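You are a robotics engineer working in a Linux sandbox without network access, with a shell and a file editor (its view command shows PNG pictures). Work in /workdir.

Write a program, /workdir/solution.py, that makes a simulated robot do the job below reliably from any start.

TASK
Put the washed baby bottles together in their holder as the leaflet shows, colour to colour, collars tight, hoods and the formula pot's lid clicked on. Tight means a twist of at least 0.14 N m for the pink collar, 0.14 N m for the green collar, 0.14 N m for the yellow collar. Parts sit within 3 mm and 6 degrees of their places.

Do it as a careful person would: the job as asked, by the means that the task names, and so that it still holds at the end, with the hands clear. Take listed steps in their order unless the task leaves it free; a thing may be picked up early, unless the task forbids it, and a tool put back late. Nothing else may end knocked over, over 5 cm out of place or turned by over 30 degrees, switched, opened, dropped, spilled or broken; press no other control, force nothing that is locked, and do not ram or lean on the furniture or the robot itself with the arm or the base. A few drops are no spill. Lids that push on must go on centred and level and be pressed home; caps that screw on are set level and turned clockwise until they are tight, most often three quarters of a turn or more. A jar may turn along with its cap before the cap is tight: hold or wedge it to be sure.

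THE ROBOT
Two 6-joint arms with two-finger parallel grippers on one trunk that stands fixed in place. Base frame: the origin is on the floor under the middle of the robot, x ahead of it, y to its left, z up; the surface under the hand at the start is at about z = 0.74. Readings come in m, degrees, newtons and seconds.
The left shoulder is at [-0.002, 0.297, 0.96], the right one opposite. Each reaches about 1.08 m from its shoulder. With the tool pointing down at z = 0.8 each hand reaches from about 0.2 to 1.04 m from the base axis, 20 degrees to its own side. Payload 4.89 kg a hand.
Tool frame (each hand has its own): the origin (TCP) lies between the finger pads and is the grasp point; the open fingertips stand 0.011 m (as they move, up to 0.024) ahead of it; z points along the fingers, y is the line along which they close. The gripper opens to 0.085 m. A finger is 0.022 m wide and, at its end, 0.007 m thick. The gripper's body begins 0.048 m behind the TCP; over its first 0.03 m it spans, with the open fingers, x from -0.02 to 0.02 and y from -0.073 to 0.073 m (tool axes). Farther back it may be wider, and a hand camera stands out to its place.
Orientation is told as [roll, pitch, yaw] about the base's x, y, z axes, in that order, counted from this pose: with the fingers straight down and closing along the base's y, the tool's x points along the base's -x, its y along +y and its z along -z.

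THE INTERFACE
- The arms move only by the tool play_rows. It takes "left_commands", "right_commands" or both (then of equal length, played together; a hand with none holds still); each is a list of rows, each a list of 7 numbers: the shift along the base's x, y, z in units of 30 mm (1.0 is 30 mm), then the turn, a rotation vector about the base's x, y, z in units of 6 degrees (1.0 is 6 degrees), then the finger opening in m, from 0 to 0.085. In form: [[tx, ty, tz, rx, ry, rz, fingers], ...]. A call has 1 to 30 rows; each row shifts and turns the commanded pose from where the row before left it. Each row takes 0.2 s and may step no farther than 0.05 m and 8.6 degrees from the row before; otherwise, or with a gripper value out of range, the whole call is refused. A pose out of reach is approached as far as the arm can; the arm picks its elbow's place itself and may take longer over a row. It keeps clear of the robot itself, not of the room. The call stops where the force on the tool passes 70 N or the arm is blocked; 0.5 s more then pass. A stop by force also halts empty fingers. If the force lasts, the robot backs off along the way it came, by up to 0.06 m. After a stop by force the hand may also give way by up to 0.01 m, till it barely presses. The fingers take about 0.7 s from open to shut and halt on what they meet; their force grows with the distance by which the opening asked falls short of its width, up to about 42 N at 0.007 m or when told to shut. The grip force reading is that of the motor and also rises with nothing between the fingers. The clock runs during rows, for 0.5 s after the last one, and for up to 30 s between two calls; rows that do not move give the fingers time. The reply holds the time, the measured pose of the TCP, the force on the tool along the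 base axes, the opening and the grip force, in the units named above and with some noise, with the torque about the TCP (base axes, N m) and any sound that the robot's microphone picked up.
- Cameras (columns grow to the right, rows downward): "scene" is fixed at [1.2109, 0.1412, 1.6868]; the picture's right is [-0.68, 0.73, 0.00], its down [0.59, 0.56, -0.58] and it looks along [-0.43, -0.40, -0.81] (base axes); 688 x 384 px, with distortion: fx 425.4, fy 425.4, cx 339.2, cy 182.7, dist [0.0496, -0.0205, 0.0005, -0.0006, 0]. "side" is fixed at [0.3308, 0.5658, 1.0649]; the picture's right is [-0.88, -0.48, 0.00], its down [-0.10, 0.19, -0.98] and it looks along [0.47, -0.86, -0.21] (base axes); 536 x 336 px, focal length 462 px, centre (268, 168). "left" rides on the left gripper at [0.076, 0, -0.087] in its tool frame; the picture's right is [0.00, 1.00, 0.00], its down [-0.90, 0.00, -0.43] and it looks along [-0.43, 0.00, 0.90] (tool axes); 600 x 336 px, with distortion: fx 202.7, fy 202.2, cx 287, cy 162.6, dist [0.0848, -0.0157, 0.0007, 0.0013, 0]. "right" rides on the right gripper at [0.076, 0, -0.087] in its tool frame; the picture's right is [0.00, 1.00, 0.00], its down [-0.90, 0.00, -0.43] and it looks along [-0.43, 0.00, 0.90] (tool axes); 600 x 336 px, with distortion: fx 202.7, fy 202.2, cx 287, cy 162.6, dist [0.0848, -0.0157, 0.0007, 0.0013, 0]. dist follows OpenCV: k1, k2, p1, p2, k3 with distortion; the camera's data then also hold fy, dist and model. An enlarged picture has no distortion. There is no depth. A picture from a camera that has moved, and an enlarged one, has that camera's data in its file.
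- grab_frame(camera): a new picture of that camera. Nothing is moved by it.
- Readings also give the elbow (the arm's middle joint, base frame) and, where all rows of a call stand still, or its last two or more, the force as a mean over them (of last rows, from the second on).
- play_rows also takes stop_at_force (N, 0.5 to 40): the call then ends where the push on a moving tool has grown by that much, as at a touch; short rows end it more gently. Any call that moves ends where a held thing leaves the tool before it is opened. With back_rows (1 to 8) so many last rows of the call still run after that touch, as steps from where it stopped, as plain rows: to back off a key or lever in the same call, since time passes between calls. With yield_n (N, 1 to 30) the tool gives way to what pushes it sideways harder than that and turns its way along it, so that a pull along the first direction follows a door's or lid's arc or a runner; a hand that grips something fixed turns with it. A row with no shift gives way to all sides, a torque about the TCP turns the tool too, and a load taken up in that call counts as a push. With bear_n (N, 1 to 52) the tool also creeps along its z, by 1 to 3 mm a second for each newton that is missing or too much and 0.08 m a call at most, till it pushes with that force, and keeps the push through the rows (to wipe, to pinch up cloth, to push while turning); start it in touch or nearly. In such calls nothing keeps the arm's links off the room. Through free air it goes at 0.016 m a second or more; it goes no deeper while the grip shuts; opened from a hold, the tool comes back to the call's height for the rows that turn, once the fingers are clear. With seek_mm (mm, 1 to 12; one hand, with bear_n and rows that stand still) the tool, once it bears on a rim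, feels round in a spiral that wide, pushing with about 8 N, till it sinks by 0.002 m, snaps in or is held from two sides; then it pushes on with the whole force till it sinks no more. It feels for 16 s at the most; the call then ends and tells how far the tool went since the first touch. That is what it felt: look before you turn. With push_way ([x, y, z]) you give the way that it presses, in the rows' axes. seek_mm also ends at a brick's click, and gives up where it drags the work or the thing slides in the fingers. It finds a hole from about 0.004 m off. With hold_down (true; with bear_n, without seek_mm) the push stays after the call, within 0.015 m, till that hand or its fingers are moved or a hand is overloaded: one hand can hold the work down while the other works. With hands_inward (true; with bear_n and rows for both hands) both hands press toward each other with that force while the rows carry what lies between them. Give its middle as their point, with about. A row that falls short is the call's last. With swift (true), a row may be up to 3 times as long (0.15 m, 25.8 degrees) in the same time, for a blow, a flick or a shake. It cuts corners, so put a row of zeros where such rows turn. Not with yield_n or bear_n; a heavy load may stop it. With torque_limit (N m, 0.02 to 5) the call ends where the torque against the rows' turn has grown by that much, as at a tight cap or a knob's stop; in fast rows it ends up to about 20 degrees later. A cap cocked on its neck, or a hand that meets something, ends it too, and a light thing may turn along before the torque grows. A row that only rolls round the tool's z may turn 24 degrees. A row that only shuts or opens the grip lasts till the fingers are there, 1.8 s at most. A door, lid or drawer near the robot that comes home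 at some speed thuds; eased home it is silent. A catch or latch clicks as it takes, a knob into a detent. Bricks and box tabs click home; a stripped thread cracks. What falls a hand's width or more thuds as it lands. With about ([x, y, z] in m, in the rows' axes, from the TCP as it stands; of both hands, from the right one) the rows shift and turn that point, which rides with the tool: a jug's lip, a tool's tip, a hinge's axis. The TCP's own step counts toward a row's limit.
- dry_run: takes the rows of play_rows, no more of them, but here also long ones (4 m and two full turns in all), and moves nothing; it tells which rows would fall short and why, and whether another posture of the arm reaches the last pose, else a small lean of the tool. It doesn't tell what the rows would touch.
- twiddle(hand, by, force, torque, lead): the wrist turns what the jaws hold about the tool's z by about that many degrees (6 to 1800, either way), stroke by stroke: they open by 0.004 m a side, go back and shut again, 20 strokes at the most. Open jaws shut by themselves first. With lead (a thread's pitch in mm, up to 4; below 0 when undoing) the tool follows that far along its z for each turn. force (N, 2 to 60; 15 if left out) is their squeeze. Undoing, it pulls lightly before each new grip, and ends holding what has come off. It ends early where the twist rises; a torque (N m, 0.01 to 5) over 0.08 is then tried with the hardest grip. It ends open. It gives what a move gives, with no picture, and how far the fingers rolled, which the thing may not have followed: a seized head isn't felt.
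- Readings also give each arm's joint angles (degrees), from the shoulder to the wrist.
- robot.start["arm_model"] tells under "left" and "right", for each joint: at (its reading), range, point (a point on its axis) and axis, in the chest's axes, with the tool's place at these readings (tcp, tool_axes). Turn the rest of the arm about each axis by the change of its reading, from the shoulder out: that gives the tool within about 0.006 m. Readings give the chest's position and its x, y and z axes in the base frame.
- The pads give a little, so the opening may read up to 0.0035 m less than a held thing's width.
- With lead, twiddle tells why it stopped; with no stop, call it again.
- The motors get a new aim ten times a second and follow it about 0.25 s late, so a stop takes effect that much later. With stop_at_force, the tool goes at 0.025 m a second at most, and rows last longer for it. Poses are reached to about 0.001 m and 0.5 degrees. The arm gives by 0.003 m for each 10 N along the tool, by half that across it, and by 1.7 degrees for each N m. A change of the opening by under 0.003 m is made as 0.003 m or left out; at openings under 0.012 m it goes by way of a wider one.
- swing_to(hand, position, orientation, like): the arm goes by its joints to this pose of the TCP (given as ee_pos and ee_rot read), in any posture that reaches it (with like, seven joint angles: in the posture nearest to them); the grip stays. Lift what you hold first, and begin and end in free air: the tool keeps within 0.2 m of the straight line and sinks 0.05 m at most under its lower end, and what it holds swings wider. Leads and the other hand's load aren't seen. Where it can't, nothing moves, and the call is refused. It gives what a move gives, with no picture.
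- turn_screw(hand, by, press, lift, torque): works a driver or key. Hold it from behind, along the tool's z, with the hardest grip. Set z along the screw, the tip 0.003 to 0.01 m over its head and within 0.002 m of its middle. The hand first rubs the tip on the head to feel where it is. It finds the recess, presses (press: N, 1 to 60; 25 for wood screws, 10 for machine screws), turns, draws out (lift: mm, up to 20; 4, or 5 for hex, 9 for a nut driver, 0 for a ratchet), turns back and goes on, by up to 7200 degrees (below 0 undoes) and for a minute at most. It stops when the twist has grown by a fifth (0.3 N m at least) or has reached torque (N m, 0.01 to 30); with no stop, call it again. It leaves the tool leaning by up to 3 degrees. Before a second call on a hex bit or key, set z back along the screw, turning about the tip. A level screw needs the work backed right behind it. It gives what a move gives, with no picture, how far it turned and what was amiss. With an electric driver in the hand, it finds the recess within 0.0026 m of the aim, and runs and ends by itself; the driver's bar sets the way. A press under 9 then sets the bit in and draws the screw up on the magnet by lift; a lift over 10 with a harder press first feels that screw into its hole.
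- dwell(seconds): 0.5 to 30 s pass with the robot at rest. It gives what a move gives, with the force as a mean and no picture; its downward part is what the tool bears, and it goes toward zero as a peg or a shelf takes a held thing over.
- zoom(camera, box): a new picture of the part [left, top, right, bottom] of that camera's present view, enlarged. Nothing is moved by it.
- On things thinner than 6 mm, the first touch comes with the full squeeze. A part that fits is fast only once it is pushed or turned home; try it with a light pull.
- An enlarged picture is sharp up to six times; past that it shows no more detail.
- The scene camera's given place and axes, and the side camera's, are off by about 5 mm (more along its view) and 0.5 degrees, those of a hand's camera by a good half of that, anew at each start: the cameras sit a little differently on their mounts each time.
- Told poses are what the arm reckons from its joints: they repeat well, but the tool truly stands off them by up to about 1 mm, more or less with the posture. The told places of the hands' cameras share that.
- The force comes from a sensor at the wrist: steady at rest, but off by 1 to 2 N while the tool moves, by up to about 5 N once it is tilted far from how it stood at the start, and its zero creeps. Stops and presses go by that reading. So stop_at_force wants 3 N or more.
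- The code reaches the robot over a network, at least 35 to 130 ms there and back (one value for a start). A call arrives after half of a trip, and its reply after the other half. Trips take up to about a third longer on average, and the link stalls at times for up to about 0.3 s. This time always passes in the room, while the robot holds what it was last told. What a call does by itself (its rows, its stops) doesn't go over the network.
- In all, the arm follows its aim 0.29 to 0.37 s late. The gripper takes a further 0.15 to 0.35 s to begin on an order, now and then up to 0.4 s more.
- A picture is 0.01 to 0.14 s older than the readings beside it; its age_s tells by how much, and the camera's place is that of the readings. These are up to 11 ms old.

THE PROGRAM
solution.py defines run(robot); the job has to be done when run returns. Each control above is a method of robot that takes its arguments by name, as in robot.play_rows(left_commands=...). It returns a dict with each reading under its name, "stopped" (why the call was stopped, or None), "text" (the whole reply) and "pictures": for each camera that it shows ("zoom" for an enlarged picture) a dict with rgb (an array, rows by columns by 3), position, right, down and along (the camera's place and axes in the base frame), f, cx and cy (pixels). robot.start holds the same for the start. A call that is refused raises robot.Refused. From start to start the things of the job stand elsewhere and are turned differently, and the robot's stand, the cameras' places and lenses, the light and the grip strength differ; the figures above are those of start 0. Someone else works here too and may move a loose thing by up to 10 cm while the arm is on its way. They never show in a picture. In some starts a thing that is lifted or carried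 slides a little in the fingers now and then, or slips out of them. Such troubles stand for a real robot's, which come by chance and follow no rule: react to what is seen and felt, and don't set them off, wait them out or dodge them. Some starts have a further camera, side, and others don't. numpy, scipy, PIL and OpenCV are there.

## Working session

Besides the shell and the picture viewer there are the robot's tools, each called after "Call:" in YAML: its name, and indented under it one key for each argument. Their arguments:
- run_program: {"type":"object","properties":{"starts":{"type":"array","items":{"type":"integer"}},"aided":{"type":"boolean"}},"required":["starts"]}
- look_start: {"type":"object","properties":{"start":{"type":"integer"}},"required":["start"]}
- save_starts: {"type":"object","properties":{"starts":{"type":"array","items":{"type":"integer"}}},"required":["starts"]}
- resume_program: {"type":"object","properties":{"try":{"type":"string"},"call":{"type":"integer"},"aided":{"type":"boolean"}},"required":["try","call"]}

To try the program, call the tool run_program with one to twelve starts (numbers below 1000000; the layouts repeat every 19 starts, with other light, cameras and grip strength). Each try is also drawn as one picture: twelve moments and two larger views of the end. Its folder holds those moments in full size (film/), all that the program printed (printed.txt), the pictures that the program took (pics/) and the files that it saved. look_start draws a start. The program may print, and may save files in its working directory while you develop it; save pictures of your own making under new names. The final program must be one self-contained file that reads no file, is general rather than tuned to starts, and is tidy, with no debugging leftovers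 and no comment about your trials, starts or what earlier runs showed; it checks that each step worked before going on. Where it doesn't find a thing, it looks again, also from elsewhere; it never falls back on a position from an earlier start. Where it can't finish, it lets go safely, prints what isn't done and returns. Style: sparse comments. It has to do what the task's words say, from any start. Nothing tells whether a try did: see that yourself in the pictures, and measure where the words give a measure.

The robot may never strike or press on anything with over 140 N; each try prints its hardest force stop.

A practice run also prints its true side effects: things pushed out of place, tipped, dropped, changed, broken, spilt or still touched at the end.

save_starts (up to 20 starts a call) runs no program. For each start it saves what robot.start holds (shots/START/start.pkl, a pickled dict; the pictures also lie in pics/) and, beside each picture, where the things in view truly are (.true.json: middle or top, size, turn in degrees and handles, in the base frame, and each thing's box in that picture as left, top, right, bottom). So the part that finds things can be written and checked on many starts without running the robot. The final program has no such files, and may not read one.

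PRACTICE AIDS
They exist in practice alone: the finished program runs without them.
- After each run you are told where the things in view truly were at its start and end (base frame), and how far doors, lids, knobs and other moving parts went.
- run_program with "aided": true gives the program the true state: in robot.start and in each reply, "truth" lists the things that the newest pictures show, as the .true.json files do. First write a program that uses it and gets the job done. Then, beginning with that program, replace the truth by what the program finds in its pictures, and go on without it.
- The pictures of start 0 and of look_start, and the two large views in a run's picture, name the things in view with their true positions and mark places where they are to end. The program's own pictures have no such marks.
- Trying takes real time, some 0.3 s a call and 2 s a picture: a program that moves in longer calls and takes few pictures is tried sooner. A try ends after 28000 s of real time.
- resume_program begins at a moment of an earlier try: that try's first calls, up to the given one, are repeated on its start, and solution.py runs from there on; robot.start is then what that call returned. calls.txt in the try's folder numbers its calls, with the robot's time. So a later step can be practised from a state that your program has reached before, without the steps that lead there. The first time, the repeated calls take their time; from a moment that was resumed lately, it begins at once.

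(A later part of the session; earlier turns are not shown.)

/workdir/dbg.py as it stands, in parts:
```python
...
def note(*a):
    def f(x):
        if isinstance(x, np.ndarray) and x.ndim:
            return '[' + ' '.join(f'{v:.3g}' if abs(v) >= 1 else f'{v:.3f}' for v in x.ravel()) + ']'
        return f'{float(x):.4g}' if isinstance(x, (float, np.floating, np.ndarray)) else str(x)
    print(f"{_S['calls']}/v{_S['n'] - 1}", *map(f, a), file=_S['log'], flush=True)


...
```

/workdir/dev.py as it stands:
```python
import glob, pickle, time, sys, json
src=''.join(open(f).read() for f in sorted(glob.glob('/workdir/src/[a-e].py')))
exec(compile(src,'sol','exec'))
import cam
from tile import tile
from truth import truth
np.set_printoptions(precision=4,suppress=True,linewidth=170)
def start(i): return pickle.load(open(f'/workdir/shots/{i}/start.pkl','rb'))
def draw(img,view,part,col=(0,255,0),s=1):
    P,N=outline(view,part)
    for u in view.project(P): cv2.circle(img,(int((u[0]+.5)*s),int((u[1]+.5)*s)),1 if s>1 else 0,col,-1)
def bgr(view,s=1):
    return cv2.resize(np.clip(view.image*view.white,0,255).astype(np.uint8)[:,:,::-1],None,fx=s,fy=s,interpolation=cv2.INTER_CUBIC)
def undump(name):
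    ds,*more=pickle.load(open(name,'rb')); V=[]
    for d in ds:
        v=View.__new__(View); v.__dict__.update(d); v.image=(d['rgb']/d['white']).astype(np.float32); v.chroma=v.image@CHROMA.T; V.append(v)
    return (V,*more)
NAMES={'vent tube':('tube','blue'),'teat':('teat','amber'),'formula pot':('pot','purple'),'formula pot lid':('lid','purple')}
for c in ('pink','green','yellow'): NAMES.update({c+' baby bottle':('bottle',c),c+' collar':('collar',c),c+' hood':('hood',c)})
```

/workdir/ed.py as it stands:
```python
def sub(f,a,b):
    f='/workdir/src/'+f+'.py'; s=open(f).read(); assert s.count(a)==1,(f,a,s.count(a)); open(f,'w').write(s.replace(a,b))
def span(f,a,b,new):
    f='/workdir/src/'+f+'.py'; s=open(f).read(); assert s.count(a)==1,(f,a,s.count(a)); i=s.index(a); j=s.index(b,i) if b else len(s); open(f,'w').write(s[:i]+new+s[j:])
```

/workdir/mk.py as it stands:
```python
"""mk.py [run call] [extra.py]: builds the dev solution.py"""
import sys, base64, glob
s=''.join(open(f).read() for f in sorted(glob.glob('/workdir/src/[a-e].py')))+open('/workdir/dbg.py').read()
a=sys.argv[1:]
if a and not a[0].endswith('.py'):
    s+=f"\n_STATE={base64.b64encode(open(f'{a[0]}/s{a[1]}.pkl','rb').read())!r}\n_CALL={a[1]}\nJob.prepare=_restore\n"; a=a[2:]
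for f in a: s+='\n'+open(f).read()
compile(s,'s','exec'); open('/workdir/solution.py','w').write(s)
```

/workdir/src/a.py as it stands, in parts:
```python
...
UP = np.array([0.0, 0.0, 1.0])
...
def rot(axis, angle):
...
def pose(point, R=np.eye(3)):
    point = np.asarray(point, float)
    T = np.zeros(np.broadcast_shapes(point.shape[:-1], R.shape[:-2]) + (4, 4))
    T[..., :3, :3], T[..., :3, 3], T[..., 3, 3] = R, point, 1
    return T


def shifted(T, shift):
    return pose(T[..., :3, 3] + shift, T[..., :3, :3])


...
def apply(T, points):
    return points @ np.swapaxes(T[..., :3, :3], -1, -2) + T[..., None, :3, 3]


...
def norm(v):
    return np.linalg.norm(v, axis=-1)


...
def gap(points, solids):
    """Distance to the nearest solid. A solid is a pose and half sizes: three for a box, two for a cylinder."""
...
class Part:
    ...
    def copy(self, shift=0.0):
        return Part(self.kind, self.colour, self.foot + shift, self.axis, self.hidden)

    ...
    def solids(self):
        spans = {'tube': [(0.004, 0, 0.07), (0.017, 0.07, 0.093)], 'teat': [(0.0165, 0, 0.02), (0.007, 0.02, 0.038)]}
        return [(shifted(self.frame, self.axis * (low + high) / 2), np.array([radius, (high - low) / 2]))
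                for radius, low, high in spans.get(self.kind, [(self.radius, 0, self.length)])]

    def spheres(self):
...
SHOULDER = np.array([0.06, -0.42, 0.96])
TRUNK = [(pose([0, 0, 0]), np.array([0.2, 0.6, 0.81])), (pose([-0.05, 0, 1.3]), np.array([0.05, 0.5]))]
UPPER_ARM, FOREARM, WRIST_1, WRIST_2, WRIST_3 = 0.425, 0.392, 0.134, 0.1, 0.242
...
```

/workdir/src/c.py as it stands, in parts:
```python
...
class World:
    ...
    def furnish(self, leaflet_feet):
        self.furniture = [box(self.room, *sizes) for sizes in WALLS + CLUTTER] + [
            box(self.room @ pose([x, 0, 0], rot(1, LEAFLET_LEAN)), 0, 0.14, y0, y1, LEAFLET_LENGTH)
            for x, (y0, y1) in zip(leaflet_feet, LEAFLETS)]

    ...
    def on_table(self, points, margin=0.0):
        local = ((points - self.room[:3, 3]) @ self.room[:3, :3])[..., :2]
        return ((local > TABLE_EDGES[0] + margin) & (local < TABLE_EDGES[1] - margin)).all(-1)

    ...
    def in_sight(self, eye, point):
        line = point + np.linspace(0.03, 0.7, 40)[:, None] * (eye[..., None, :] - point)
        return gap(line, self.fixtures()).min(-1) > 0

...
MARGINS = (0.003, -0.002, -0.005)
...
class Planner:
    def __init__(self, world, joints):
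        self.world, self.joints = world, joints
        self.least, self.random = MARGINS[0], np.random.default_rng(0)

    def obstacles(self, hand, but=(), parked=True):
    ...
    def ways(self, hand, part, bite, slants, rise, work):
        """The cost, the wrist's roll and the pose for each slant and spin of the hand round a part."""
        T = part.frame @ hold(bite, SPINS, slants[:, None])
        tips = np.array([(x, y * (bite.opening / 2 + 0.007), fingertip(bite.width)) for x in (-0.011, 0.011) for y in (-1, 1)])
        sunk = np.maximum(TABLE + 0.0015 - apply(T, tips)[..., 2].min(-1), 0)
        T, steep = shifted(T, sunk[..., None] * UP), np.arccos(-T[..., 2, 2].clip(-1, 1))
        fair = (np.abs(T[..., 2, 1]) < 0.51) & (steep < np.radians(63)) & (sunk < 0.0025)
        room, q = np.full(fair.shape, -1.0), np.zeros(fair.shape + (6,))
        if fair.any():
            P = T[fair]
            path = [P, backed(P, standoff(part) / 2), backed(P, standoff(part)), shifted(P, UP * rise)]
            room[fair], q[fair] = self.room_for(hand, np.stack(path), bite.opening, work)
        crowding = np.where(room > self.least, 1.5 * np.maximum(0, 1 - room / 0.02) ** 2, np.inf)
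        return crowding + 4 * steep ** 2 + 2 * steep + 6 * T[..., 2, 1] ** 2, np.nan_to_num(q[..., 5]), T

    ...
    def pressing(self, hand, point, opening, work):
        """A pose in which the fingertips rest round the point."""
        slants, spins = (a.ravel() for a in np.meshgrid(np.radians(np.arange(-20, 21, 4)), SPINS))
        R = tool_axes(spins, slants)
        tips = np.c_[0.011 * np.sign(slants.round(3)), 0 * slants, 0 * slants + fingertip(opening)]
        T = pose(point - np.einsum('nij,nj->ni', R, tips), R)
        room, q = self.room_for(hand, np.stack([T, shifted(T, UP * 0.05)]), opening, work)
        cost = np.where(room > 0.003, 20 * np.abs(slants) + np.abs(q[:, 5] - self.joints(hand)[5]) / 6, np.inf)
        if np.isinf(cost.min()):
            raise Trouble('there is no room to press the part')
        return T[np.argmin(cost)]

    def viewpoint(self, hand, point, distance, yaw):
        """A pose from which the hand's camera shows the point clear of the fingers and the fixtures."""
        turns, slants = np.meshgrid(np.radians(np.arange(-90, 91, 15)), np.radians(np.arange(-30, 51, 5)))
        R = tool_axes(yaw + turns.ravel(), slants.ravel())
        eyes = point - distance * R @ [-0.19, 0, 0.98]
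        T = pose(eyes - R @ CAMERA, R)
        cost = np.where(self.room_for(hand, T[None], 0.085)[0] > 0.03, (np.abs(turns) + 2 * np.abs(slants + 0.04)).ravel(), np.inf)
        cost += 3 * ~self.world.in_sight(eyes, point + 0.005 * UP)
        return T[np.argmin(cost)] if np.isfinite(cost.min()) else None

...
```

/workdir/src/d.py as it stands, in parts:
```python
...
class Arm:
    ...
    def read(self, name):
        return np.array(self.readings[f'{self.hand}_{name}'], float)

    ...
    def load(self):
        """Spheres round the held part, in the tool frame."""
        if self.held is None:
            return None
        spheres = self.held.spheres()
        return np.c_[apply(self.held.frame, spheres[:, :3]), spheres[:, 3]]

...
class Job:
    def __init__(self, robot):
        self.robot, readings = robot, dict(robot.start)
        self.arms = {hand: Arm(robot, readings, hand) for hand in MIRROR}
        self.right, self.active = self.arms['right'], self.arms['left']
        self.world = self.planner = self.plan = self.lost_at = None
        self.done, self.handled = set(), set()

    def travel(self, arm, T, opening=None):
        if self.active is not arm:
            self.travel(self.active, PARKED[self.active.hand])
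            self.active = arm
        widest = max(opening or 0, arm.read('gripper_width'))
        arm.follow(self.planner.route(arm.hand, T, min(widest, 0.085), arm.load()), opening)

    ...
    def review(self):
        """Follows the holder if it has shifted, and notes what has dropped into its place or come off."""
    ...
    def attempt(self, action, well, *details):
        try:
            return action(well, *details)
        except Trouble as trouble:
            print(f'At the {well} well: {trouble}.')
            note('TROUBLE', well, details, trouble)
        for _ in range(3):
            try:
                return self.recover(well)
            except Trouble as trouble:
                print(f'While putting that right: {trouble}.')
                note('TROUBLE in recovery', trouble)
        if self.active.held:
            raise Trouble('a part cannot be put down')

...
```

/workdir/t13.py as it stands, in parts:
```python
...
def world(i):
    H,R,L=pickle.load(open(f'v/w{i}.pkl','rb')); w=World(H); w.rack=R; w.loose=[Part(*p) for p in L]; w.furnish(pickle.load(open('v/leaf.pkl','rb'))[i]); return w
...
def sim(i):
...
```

Call:
run_program:
  starts: [9]
  aided: true

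```text
start 9: the program ran to its end; ended at 125 s after 485 calls; force stops 0; side effects: none; picture: runs/039_start9/film.png
truly, at the start (base frame, m): pink baby bottle middle [0.812, -0.505, 0.795], turned 60.0 degrees; vent tube middle [0.475, 0.0, 0.751], turned -156.0 degrees; teat middle [0.501, -0.158, 0.759], turned 99.0 degrees; green baby bottle middle [0.623, 0.175, 0.795], turned -14.0 degrees; vent tube middle [0.537, 0.087, 0.751], turned -1.0 degrees; teat middle [0.578, -0.071, 0.759], turned -166.0 degrees; yellow baby bottle middle [0.763, -0.135, 0.795], turned -122.0 degrees; vent tube middle [0.778, -0.046, 0.751], turned -81.0 degrees; teat middle [0.574, -0.416, 0.759], turned -113.0 degrees; formula pot middle [0.673, -0.374, 0.771], turned 105.0 degrees; pink collar middle [0.42, -0.121, 0.75], turned 107.0 degrees; pink hood middle [0.434, -0.467, 0.763], turned -47.0 degrees; green collar middle [0.504, -0.312, 0.75], turned 109.0 degrees; green hood middle [0.46, -0.222, 0.763], turned -104.0 degrees; yellow collar middle [0.562, -0.234, 0.75], turned 32.0 degrees; yellow hood middle [0.374, 0.154, 0.763], turned -57.0 degrees
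truly, at the end (base frame, m): pink baby bottle middle [0.812, -0.505, 0.795], turned 60.0 degrees; vent tube middle [0.475, 0.0, 0.751], turned -156.0 degrees; teat middle [0.501, -0.158, 0.759], turned 99.0 degrees; green baby bottle middle [0.623, 0.175, 0.795], turned -14.0 degrees; vent tube middle [0.537, 0.087, 0.751], turned -1.0 degrees; teat middle [0.578, -0.071, 0.759], turned -166.0 degrees; yellow baby bottle middle [0.763, -0.135, 0.795], turned -122.0 degrees; vent tube middle [0.778, -0.046, 0.751], turned -81.0 degrees; teat middle [0.574, -0.416, 0.759], turned -113.0 degrees; formula pot middle [0.673, -0.374, 0.771], turned 105.0 degrees; pink collar middle [0.42, -0.121, 0.75], turned 107.0 degrees; pink hood middle [0.434, -0.467, 0.763], turned -47.0 degrees; green collar middle [0.504, -0.312, 0.75], turned 109.0 degrees; green hood middle [0.46, -0.222, 0.763], turned -104.0 degrees; yellow collar middle [0.562, -0.234, 0.75], turned 32.0 degrees; yellow hood middle [0.374, 0.154, 0.763], turned -57.0 degrees
Not done: bottle in the pink well, bottle in the green well, bottle in the yellow well, tube in the pink well, tube in the green well, tube in the yellow well, teat in the pink well, teat in the green well, teat in the yellow well, collar in the pink well, collar in the green well, collar in the yellow well, hood in the pink well, hood in the green well, hood in the yellow well, pot in the purple well, lid in the purple well.
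```

```bash
cd /workdir && L=runs/039_start9/log.txt; grep -c " dry " $L; grep -c noroute $L; grep " dry " $L | sed "s/.*\] [0-9]* ['\"]//" | sed 's/[0-9.-]\+/N/g' | cut -c1-150 | sort | uniq -c | sort -rn | head -20; grep " dry " $L | grep -i "short\|meet" | grep -vi "no row" | cut -c1-330 | head -40
```

```text
460
1
    457 every row is in reach'
      1 right hand would fall short: row N, N (row N: the arm would meet the robot's body; short by N m and N degrees; no clear posture reaches the last pose 
      1 right hand would fall short: row N (row N: the arm would meet the robot's body; short by N m and N degrees; no clear posture reaches the last pose fro
      1 left hand would fall short: row N (row N: the arm would meet the robot's body; short by N m and N degrees; no clear posture reaches the last pose from
22/v9 dry right [0.439 -0.100 0.823] [48.7 35.6 125 167 149 -114] 10 "right hand would fall short: row 10 (row 10: the arm would meet the robot's body; short by 0.01 m and 8.0 degrees; no clear posture reaches the last pose from here; it does with the tool turned by [8.0, -1.0, 12.0] degrees about the base axes)"
22/v9 dry right [0.438 -0.010 0.871] [55.1 35.8 119 175 150 46.2] 6 "right hand would fall short: row 5, 6 (row 5: the arm would meet the robot's body; short by 0.011 m and 4.0 degrees; no clear posture reaches the last pose from here; it does with the tool turned by [3.0, 14.0, -5.0] degrees about the base axes)"
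24/v9 dry left [0.328 0.381 0.902] [-59.5 -34.5 151 89.1 61.2 64.8] 6 "left hand would fall short: row 6 (row 6: the arm would meet the robot's body; short by 0.007 m and 5.0 degrees; no clear posture reaches the last pose from here; it does with the tool turned by [-9.0, 8.0, -9.0] degrees about the base axes)"
```

```bash
cd /workdir && cat > /tmp/e.py <<'EOF'
from ed import *
sub('a','pose([-0.05, 0, 1.3])','pose([-0.1, 0, 1.3])')
sub('c','''        self.least, self.random = MARGINS[0], np.random.default_rng(0)
''','''        self.least, self.random, self.failed = MARGINS[0], np.random.default_rng(0), []

    def setbacks(self, T):
        """How often something has gone wrong at about these poses."""
        return sum((norm(T[..., :3, 3] - P[:3, 3]) < 0.13) & ((T[..., :3, :3] * P[:3, :3]).sum((-1, -2)) > 2.85)
                   for P in self.failed)
''')
sub('c','''        return crowding + 4 * steep ** 2 + 2 * steep + 6 * T[..., 2, 1] ** 2, np.nan_to_num(q[..., 5]), T''',
'''        cost = crowding + 4 * steep ** 2 + 2 * steep + 6 * T[..., 2, 1] ** 2 + self.setbacks(T)
        return cost, np.nan_to_num(q[..., 5]), T''')
sub('c',"cost += 3 * ~self.world.in_sight(eyes, point + 0.005 * UP)","cost += 3 * ~self.world.in_sight(eyes, point + 0.005 * UP) + self.setbacks(T)")
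sub('c',"return T[np.argmin(cost)]\n\n    def viewpoint","return T[np.argmin(cost + self.setbacks(T))]\n\n    def viewpoint")
sub('d','''        widest = max(opening or 0, arm.read('gripper_width'))
''','''        self.bound_for, widest = T, max(opening or 0, arm.read('gripper_width'))
''')
sub('d','self.world = self.planner = self.plan = self.lost_at = None','self.world = self.planner = self.plan = self.lost_at = self.bound_for = None')
sub('d','''            note('TROUBLE', well, details, trouble)
        for _ in range(3):
''','''            note('TROUBLE', well, details, trouble)
        for _ in range(3):
            self.planner.failed.append(self.bound_for)
''')
EOF
PYTHONPATH=. python /tmp/e.py; cat t43.py; ls shots | head -40 | tr '\n' ' '; ls -d runs/03[0-38]* | tr '\n' ' '
```

```text
"""fallen parts at random places: can they be planned?"""
from t13 import *
rng=np.random.default_rng(int(sys.argv[1]))
for kind in sys.argv[2:]:
    out=[]; t=time.time()
    for n in range(16):
        i=rng.integers(19); w=world(i); Q={h:inverse(h,PARKED[h]) for h in MIRROR}; pl=Planner(w,lambda h:Q[h])
        inv=kind.endswith('!'); kd=kind.rstrip('!'); well='purple' if kd in('pot','lid') else 'green'
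        for k,wl in STEPS:
            g=w.seat(k,wl); w.loose.remove([p for p in w.loose if (p.kind,p.colour)==(k,g.colour)][0])
            if (k,wl)==(kd,well): break
            w.fitted[k,wl]=g
        while True:
            spot=apply(w.room,np.array([[rng.uniform(-0.28,0.13),rng.uniform(-0.3,0.25),0]]))[0]
            p=resting(kd,g.colour,spot,180 if inv else LYING.get(kd,90),rng.uniform(0,6.28))
            if gap(apply(p.frame,p.spheres()[:,:3]),w.solids()).min()>0.012: break
        w.loose.append(p); s=''
        for _ in range(5):
            try: P=pl.best([p],well)
            except Trouble: s+='X'+str((spot-w.room[:3,3])[:2].round(2))+'g'*pl.graspable(p,[],w.fitted); break
            if P.fits: s+='.'; break
            w.loose.remove(P.part); g=settled(P.goal); w.loose.append(g); s+=P.hand[0]+('%d'%round(np.degrees(P.goal.tilt)) if P.part is p else 'n')
            if P.part is p: p=g
        out.append(s)
    print(kind,'%.0fs'%(time.time()-t),' '.join(out),flush=True)
0 1 10 11 12 13 14 15 16 17 18 2 3 4 5 6 7 8 9 runs/030_start0 runs/030_start10 runs/030_start11 runs/030_start12 runs/030_start15 runs/030_start16 runs/030_start17 runs/030_start18 runs/030_start2 runs/030_start3 runs/030_start7 runs/030_start8 runs/031_start0 runs/031_start10 runs/031_start11 runs/031_start12 runs/031_start15 runs/031_start2 runs/031_start3 runs/031_start7 runs/032_start10 runs/033_start0 runs/033_start10 runs/033_start20 runs/033_start23 runs/033_start24 runs/033_start25 runs/033_start28 runs/033_start3 runs/033_start32 runs/033_start33 runs/033_start35 runs/033_start7 runs/038_start104 runs/038_start111 
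```

```bash
cd /workdir && cat t13.py | head -60; for f in t3[0-9].py t4[0-9].py t5[0-9].py t6[0-3].py; do echo "$f: $(head -1 $f | cut -c1-100)"; done
```

```text
from dev import *
def world(i):
    H,R,L=pickle.load(open(f'v/w{i}.pkl','rb')); w=World(H); w.rack=R; w.loose=[Part(*p) for p in L]; w.furnish(pickle.load(open('v/leaf.pkl','rb'))[i]); return w
def slant(p): return np.degrees(np.arccos(np.clip(-p.grasp[:3,2]@p.part.axis,-1,1)))
def sim(i):
    w=world(i); Q={h:inverse(h,PARKED[h]) for h in MIRROR}; Q0=dict(Q)
    pl=Planner(w,lambda h:Q[h]); out=[]; t=time.time()
    def run(plan,rise):
        h=plan.hand; part=plan.part; G=plan.grasp
        for o in MIRROR:
            if o!=h: Q[o]=Q0[o]
        st='a'
        try:
            pl.route(h,backed(G,standoff(part)),plan.bite.opening); Q[h]=inverse(h,shifted(G,UP*lift(part))); st='b'
            w.loose.remove(part); S=part.spheres(); load=np.c_[apply(np.linalg.inv(G)@part.frame,S[:,:3]),S[:,3]]
            pl.route(h,shifted(plan.place,UP*rise),plan.bite.width,load)
        except Trouble as e:
            out.append(f'ROUTE{st}!{part.kind}')
            if part in w.loose: w.loose.remove(part)
        Q[h]=inverse(h,backed(plan.place,standoff(part)))
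        if h=='left': Q[h]=Q0[h]
    complete={step:w.seat(*step) for step in STEPS}
    for p in list(w.loose):
        if p.kind!='bottle' and not pl.graspable(p,[],complete):
            st=pl.staging(p,'green')
            if st: out.append(f'<{p.kind} {st.hand[0]}{np.degrees(st.slant):.0f}>'); run(st,0.03); w.loose.append(st.goal)
    for kind,well in STEPS:
        for _ in range(5):
            goal=w.seat(kind,well); parts=[p for p in w.loose if (p.kind,p.colour)==(kind,goal.colour)]
            try: p=pl.best(parts,well)
            except Trouble: out.append(f'FAIL!{kind}{well[0]}{(parts[0].middle-w.holder[:3,3])[:2].round(2)}'); w.loose.remove(parts[0]); w.fitted[kind,well]=goal; p=None; break
            if pl.least<0: out.append('~')
            if p.fits: break
            out.append(f'[{p.part.kind[:2]} {p.hand[0]}{np.degrees(p.slant):.0f}/{p.bite.opening*1000:.0f}{chr(107)*int(p.bite.skew!=0)}]'); run(p,0.03); w.loose.append(settled(p.goal))
        if p is None: continue
        run(p,0.03+ENTRIES[kind]); w.fitted[kind,well]=goal
        if slant(p)>1 and kind!='tube' or p.bite.opening!=bites(p.part)[0].opening: out.append(f'{kind[:2]}{slant(p):.0f}'+'t'*int(p.bite.opening!=bites(p.part)[0].opening))
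        try:
            if kind=='collar':
                a=np.degrees(pl.stroke(goal,w.stack(well))[1])
                if a<320: out.append(f's{a:.0f}')
            if kind in('tube','hood','lid','collar'): pl.pressing(goal.at(goal.length),0.033*(kind=='collar'),w.stack(well))
        except Trouble as e: out.append('!'+str(e))
    print(i,f'{time.time()-t:.0f}s',' '.join(out),flush=True)
if __name__=='__main__':
    for i in map(int,sys.argv[1:]): sim(i)
t30.py: from t13 import *
t31.py: from dev import *
t32.py: from t13 import *
t33.py: from t32 import *
t34.py: import re,glob,sys,pickle,numpy as np
t35.py: from t29 import *
t36.py: from dev import *
t37.py: from t29 import *
t38.py: from t13 import *
t39.py: from t32 import *
t40.py: from t29 import *
t41.py: """replays close looks before takes: pose errors against truth"""
t42.py: """replays close looks before takes: is the pose class right?"""
t43.py: """fallen parts at random places: can they be planned?"""
t44.py: from t41 import *
t45.py: from dev import *
t46.py: import sys,re,glob,collections
t47.py: import re,glob,sys,pickle,numpy as np
t48.py: from dev import *
t49.py: from dev import *
t50.py: from dev import *
t51.py: from t29 import *
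t52.py: from t29 import *
t53.py: from t29 import *
t54.py: """replays the first survey of runs, against truth"""
t55.py: from t41 import *
t56.py: from t41 import *
t57.py: from t41 import *
t58.py: from t29 import *
t59.py: from t29 import *
t60.py: from t41 import *
t61.py: from t41 import *
t62.py: from t41 import *
t63.py: from t41 import *
```

```bash
cd /workdir && sed -i "s/pl.pressing(goal.at/pl.pressing('right',goal.at/; s/if pl.least<0: out.append('~')/if pl.least<0: out.append('~' if pl.least>-0.004 else '~~~')/" t13.py && cat > t66.py <<'EOF'
"""whole-job planning with noisy estimates; mode m: one part moved by up to 10 cm"""
import t13
from t13 import *
base=t13.world; rng=np.random.default_rng(int(sys.argv[1])); moved='m' in sys.argv[2]
def world(i):
    w=base(i); feet=pickle.load(open('v/leaf.pkl','rb'))[i]
    w.holder=w.room=pose(w.room[:3,3]+[*rng.normal(0,0.001,2),0],rot(2,rng.normal(0,0.003))@w.room[:3,:3])
    w.furnish(np.array(feet)+rng.normal(0,0.002,2)); w.rack=shifted(w.rack,[*rng.normal(0,0.0015,2),0])
    w.loose=[p.copy(np.append(rng.normal(0,0.0015,2),0)) for p in w.loose]
    for k in rng.permutation(len(w.loose))[:3*moved]:
        p=w.loose[k]
        for _ in range(100):
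            a=rng.uniform(0,6.28); q=p.copy(rng.uniform(0.04,0.1)*np.array([np.cos(a),np.sin(a),0]))
            if w.on_table(q.middle,0.04) and gap(apply(q.frame,q.spheres()[:,:3]),w.solids([p])).min()>0.03: w.loose[k]=q; break
    return w
t13.world=world
t0=time.time()
for i in list(rng.permutation(19))*5:
    if time.time()-t0>float(sys.argv[3]): break
    t13.sim(int(i))
EOF
(OMP_NUM_THREADS=1 python t66.py 0 n 480 > /tmp/o0 2>&1 & OMP_NUM_THREADS=1 python t66.py 1 m 480 > /tmp/o1 2>&1; wait); wc -l /tmp/o0 /tmp/o1; grep -h '!\|~~~\|Error' /tmp/o0; echo; grep -h '!\|~~~\|Error' /tmp/o1; echo; head -19 /tmp/o0
```

```text
  73 /tmp/o0
  73 /tmp/o1
 146 total

0 6s FAIL!bottley[0.27 0.29] [tu r-80/54] co15 po15 [li r40/74]

2 6s bo15 [tu r0/18] te2 s155 [po r25/70]
10 5s [tu r-80/21] [tu l180/18] s145 co10 ho15
3 6s [tu l180/18] [tu r-85/54] te10 s150 [po r-20/70] li10
14 6s bo10 [tu r80/54] [te r30/53] s170 po5 li2
0 7s [bo r30/70] [tu r-80/54] co15 po15 [li r40/74]
12 7s [bo r20/70] [tu r80/54] [tu r70/21] te10 s135 s145 ho10 [po r-30/70]
4 6s te2 [te r30/53] s130 co15 s145 ho10 po15 [li r35/74]
18 6s tu55t s155 po10 [li r40/74]
7 6s <hood r25> [bo r20/70] bo5 [bo r25/70] [tu r-105/54] ~ [tu l0/18k] te10 te2 co10 s65 co5 s160 [co r-25/68] ho15 ho5 [li r40/74]
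5 7s s135 co5 s145 [ho r-30/68] [po r-20/70] [li r25/74]
17 8s [bo r25/70] bo10 tu55t [tu r80/54] [te r35/53] s135 s145 [ho r-35/68] [ho l0/68] po8 li2
16 8s [bo r20/70] [tu l90/21] [tu r-80/54] co15 ~ li2
8 7s tu50t [tu l-115/43] [tu l-95/54] te2 s145 [co r-25/68] s155 ho10 [li r30/74]
11 7s [bo r20/70] [tu r80/54] [tu l-80/54] [te r40/53] s145 co15 co5 [li r35/74]
6 7s tu55t s145 [co r-25/68] [po r-25/70] li8
13 7s tu55t te8 [te r20/53] s145 co5 s155 [po r-20/70] [li r25/74]
9 6s [bo r30/70] [tu r-90/54] te2 te8 s135 s145 ho15
1 6s [bo r25/70] [tu r80/54] [tu r-80/54] co2 po8 li5
15 6s [tu r85/54] [te r-25/53] s145 ho10 po2
```

```bash
cd /workdir && sed -n 585,598p runs/035_start104/calls.txt | tr '\n' ';'; echo; sed -n 660,674p runs/035_start111/calls.txt | tr '\n' ';'; echo; ls runs/038_start104/s5*.pkl runs/038_start111/s4*.pkl; head -5 runs/035_start104/printed.txt runs/035_start111/printed.txt
cat > x4.py <<'EOF'
_w=Job.work
def _work(self):
    self.handled|={('hood','green'),('hood','pink')}
    self.review(); _w(self)
Job.work=_work
EOF
```

```text
585 1083.0 s play_rows;586 1084.5 s play_rows;587 1087.5 s play_rows;588 1087.5 s grab_frame;589 1088.7 s play_rows;590 1090.5 s play_rows;591 1091.8 s play_rows;592 1093.7 s play_rows;593 1097.2 s play_rows;594 1097.3 s grab_frame;595 1099.6 s play_rows;596 1099.7 s grab_frame;597 1102.9 s play_rows;598 1103.0 s grab_frame;
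660 1267.3 s grab_frame;661 1271.0 s play_rows;662 1271.0 s grab_frame;663 1272.3 s play_rows;664 1275.8 s play_rows;665 1276.9 s play_rows;666 1278.0 s play_rows;667 1279.1 s play_rows;668 1281.1 s play_rows;669 1282.4 s play_rows;670 1285.9 s play_rows;671 1286.0 s grab_frame;672 1287.1 s play_rows;673 1288.2 s play_rows;674 1289.3 s play_rows;
runs/038_start104/s55.pkl
runs/038_start104/s550.pkl
runs/038_start104/s577.pkl
runs/038_start111/s421.pkl
runs/038_start111/s483.pkl
==> runs/035_start104/printed.txt <==
At the green well: the part slipped out of the fingers.
At the green well: the part does not go into its place.
At the green well: the part does not go into its place.
At the green well: the part does not go into its place.
At the green well: the part does not go into its place.

==> runs/035_start111/printed.txt <==
At the pink well: the part slipped out of the fingers.
At the pink well: the part does not go into its place.
At the pink well: the part slipped out of the fingers.
At the pink well: the part does not go into its place.
At the pink well: the part is not where it was.
```

```bash
cd /workdir && python mk.py runs/038_start104 577 x4.py
```

```text
(no output)
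```

Call:
resume_program:
  try: "035_start104"
  call: 593
  aided: true

```text
start 104: the program ran to its end; ended at 1360 s after 151 calls; force stops 0; side effects: none; picture: runs/040_start104/film.png
truly, at the start (base frame, m): pink baby bottle middle [0.812, -0.505, 0.795], turned 60.0 degrees; vent tube middle [0.475, 0.001, 0.751], turned -156.0 degrees; teat middle [0.501, -0.158, 0.759], turned 99.0 degrees; green baby bottle middle [0.623, 0.175, 0.795], turned -14.0 degrees; vent tube middle [0.537, 0.087, 0.751], turned -1.0 degrees; teat middle [0.578, -0.071, 0.759], turned -166.0 degrees; yellow baby bottle middle [0.763, -0.135, 0.795], turned -122.0 degrees; vent tube middle [0.778, -0.046, 0.751], turned -81.0 degrees; teat middle [0.574, -0.416, 0.759], turned -113.0 degrees; formula pot middle [0.673, -0.374, 0.771], turned 105.0 degrees; pink collar middle [0.42, -0.121, 0.75], turned 107.0 degrees; pink hood middle [0.434, -0.467, 0.763], turned -47.0 degrees; green collar middle [0.504, -0.312, 0.75], turned 109.0 degrees; green hood middle [0.46, -0.222, 0.763], turned -104.0 degrees; yellow collar middle [0.562, -0.234, 0.75], turned 32.0 degrees; yellow hood middle [0.374, 0.154, 0.763], turned -57.0 degrees
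truly, at the end (base frame, m): pink baby bottle middle [0.657, -0.037, 0.801], turned -11.0 degrees; vent tube middle [0.657, -0.037, 0.822], turned 40.0 degrees; teat middle [0.657, -0.037, 0.878], turned -19.0 degrees; green baby bottle middle [0.657, -0.117, 0.801], turned 176.0 degrees; vent tube middle [0.657, -0.116, 0.822], turned -132.0 degrees; teat middle [0.658, -0.116, 0.878], turned 46.0 degrees; yellow baby bottle middle [0.656, -0.197, 0.801], turned 82.0 degrees; vent tube middle [0.655, -0.197, 0.822], turned 56.0 degrees; teat middle [0.655, -0.197, 0.878], turned 123.0 degrees; formula pot middle [0.656, -0.278, 0.777], turned 104.0 degrees; pink collar middle [0.657, -0.037, 0.855], turned -16.0 degrees; pink hood middle [0.657, -0.037, 0.88], turned 0.0 degrees; green collar middle [0.657, -0.117, 0.855], turned -48.0 degrees; green hood middle [0.657, -0.117, 0.88], turned -151.0 degrees; yellow collar middle [0.656, -0.197, 0.855], turned 41.0 degrees; yellow hood middle [0.656, -0.197, 0.88], turned -96.0 degrees
At the green well: the part is not where it was.
The bottles and the pot are put together.
```

```bash
cd /workdir && cut -c1-170 runs/040_start104/log.txt | head -50
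```

```text
581/v1   track 0.9884 [0.188 0.277]
583/v2 TROUBLE green ('hood',) the part is not where it was
589/v4   track 0.9725 [0.020 0.111]
594/v5   tap -0.006736 hood
595/v5   way up -1 err [0.3, 1.0, 0.0] tilt 180/180
598/v6 take right hood green [0.518 -0.161 0.763] 0.8746 err [-0.7, 0.9, 0.0] tilt 180/180 open 0.068 slant 120 False 
603/v6   width 0.0473 33.9
606/v7   in hand 0.9659 0.9353 [1.25 -1.04 -0.845] prior err [-0.5, 0.4, 0.8] tilt 90/90 fit err [0.8, -0.6, -0.0] tilt 90/90
608/v7   set down [0.520 -0.160 0.763] 0.0006614
613/v8 take right hood green [0.517 -0.160 0.764] 0.9247 err [-0.2, 0.9, 0.1] tilt 90/90 open 0.068 slant 45 False 
618/v8   width 0.0479 33.7
621/v9   in hand 0.6422 0.9332 [0.083 -0.561 -1.62] prior err [-0.1, 1.7, 1.4] tilt 0/1 fit err [0.0, 1.2, -0.3] tilt 0/1
623/v9   set down [0.520 -0.160 0.763] 5.22e-05
631/v10   tap -0.0004364 hood
632/v10   way up 1 err [-0.7, 0.9, 0.0] tilt 0/0
635/v11 take right hood green [0.521 -0.160 0.763] 0.8636 err [-0.1, 1.3, 0.0] tilt 0/0 open 0.068 slant 0 True 
640/v11   width 0.0473 33.7
643/v12   track 0.9911 [0.137 -0.014]
643/v12   in hand 0.4778 0.9085 [0.047 0.102 -0.049] prior err [-0.4, 1.0, -0.1] tilt 0/0 fit err [-0.3, 1.1, -0.2] tilt 0/0
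649/v12   lowered 0.007309 [0.300 -1.2 1.2]
651/v12   hop 0.006709 [-29.4 13.2] [-0.600 -1.4 7.4]
655/v12   hop 0.005709 [-6.19 -15.5] [-0.900 -0.900 6.3]
658/v12   pressed 0.0007086 12 
659/v12    ! None heard: snap
659/v12   pressed -0.0004914 18 heard: snap
665/v13 take right hood yellow [0.375 0.155 0.763] 0.769 err [0.7, 0.5, -0.0] tilt 0/0 open 0.068 slant 0 True 
670/v13   width 0.0476 33.6
673/v14   track 0.9955 [0.086 0.078]
673/v14   in hand 0.618 0.9617 [0.130 -0.133 1.74] prior err [0.4, 0.0, -0.4] tilt 0/0 fit err [0.6, -0.1, 1.3] tilt 0/0
679/v14   lowered 0.007703 [1.3 0.300 0.000]
681/v14   pressed 0.002703 12 
682/v14   pressed 0.002403 18 
683/v14    ! None heard: snap
683/v14   pressed 0.0005031 23 heard: snap
689/v15 take right pot purple [0.674 -0.372 0.771] 0.8983 err [1.0, 1.7, -0.0] tilt 0/0 open 0.07 slant 0 True 
692/v15   width 0.05 33.4
695/v16   track 0.9792 [-0.499 0.199]
695/v16   in hand 0.7769 0.9537 [0.132 0.328 -1.3] prior err [0.6, 1.0, 0.1] tilt 0/0 fit err [0.7, 1.4, -1.2] tilt 0/0
701/v16   lowered 0.02061 [0.100 -0.200 0.800]
702/v16   seek 0.0002103 [1.41 -1.23]  it sank and bears again, or i
707/v17 take right lid purple [0.769 -0.373 0.746] 0.939 T? open 0.074 slant 0 True 
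712/v17   width 0.0556 34.2
715/v18   track 0.83 [-0.112 -3.19]
715/v18   in hand 0.8652 0.9986 [-0.495 -0.692 1.76] prior T? fit T?
721/v18   lowered 0.006835 [-0.700 0.200 0.000]
723/v18   pressed 0.0009354 12 
724/v18    ! None heard: snap
724/v18   pressed -6.458e-05 18 heard: snap
```

```bash
cd /workdir && python fin.py && rm -rf src_038 && cp -r src src_041 && cp solution.py final_041.py && cat > chk.py <<'EOF'
"""chk.py RUN: lists what each try printed"""
import glob,sys
for d in sorted(glob.glob(f'runs/{sys.argv[1]}_*')):
    print(d, open(d+'/calls.txt').read().splitlines()[-1], '|', ' / '.join(open(d+'/printed.txt').read().splitlines()))
EOF
```

```text
unused ['_', '__init__', 'run']
undefined []
1688 lines; long: []
```

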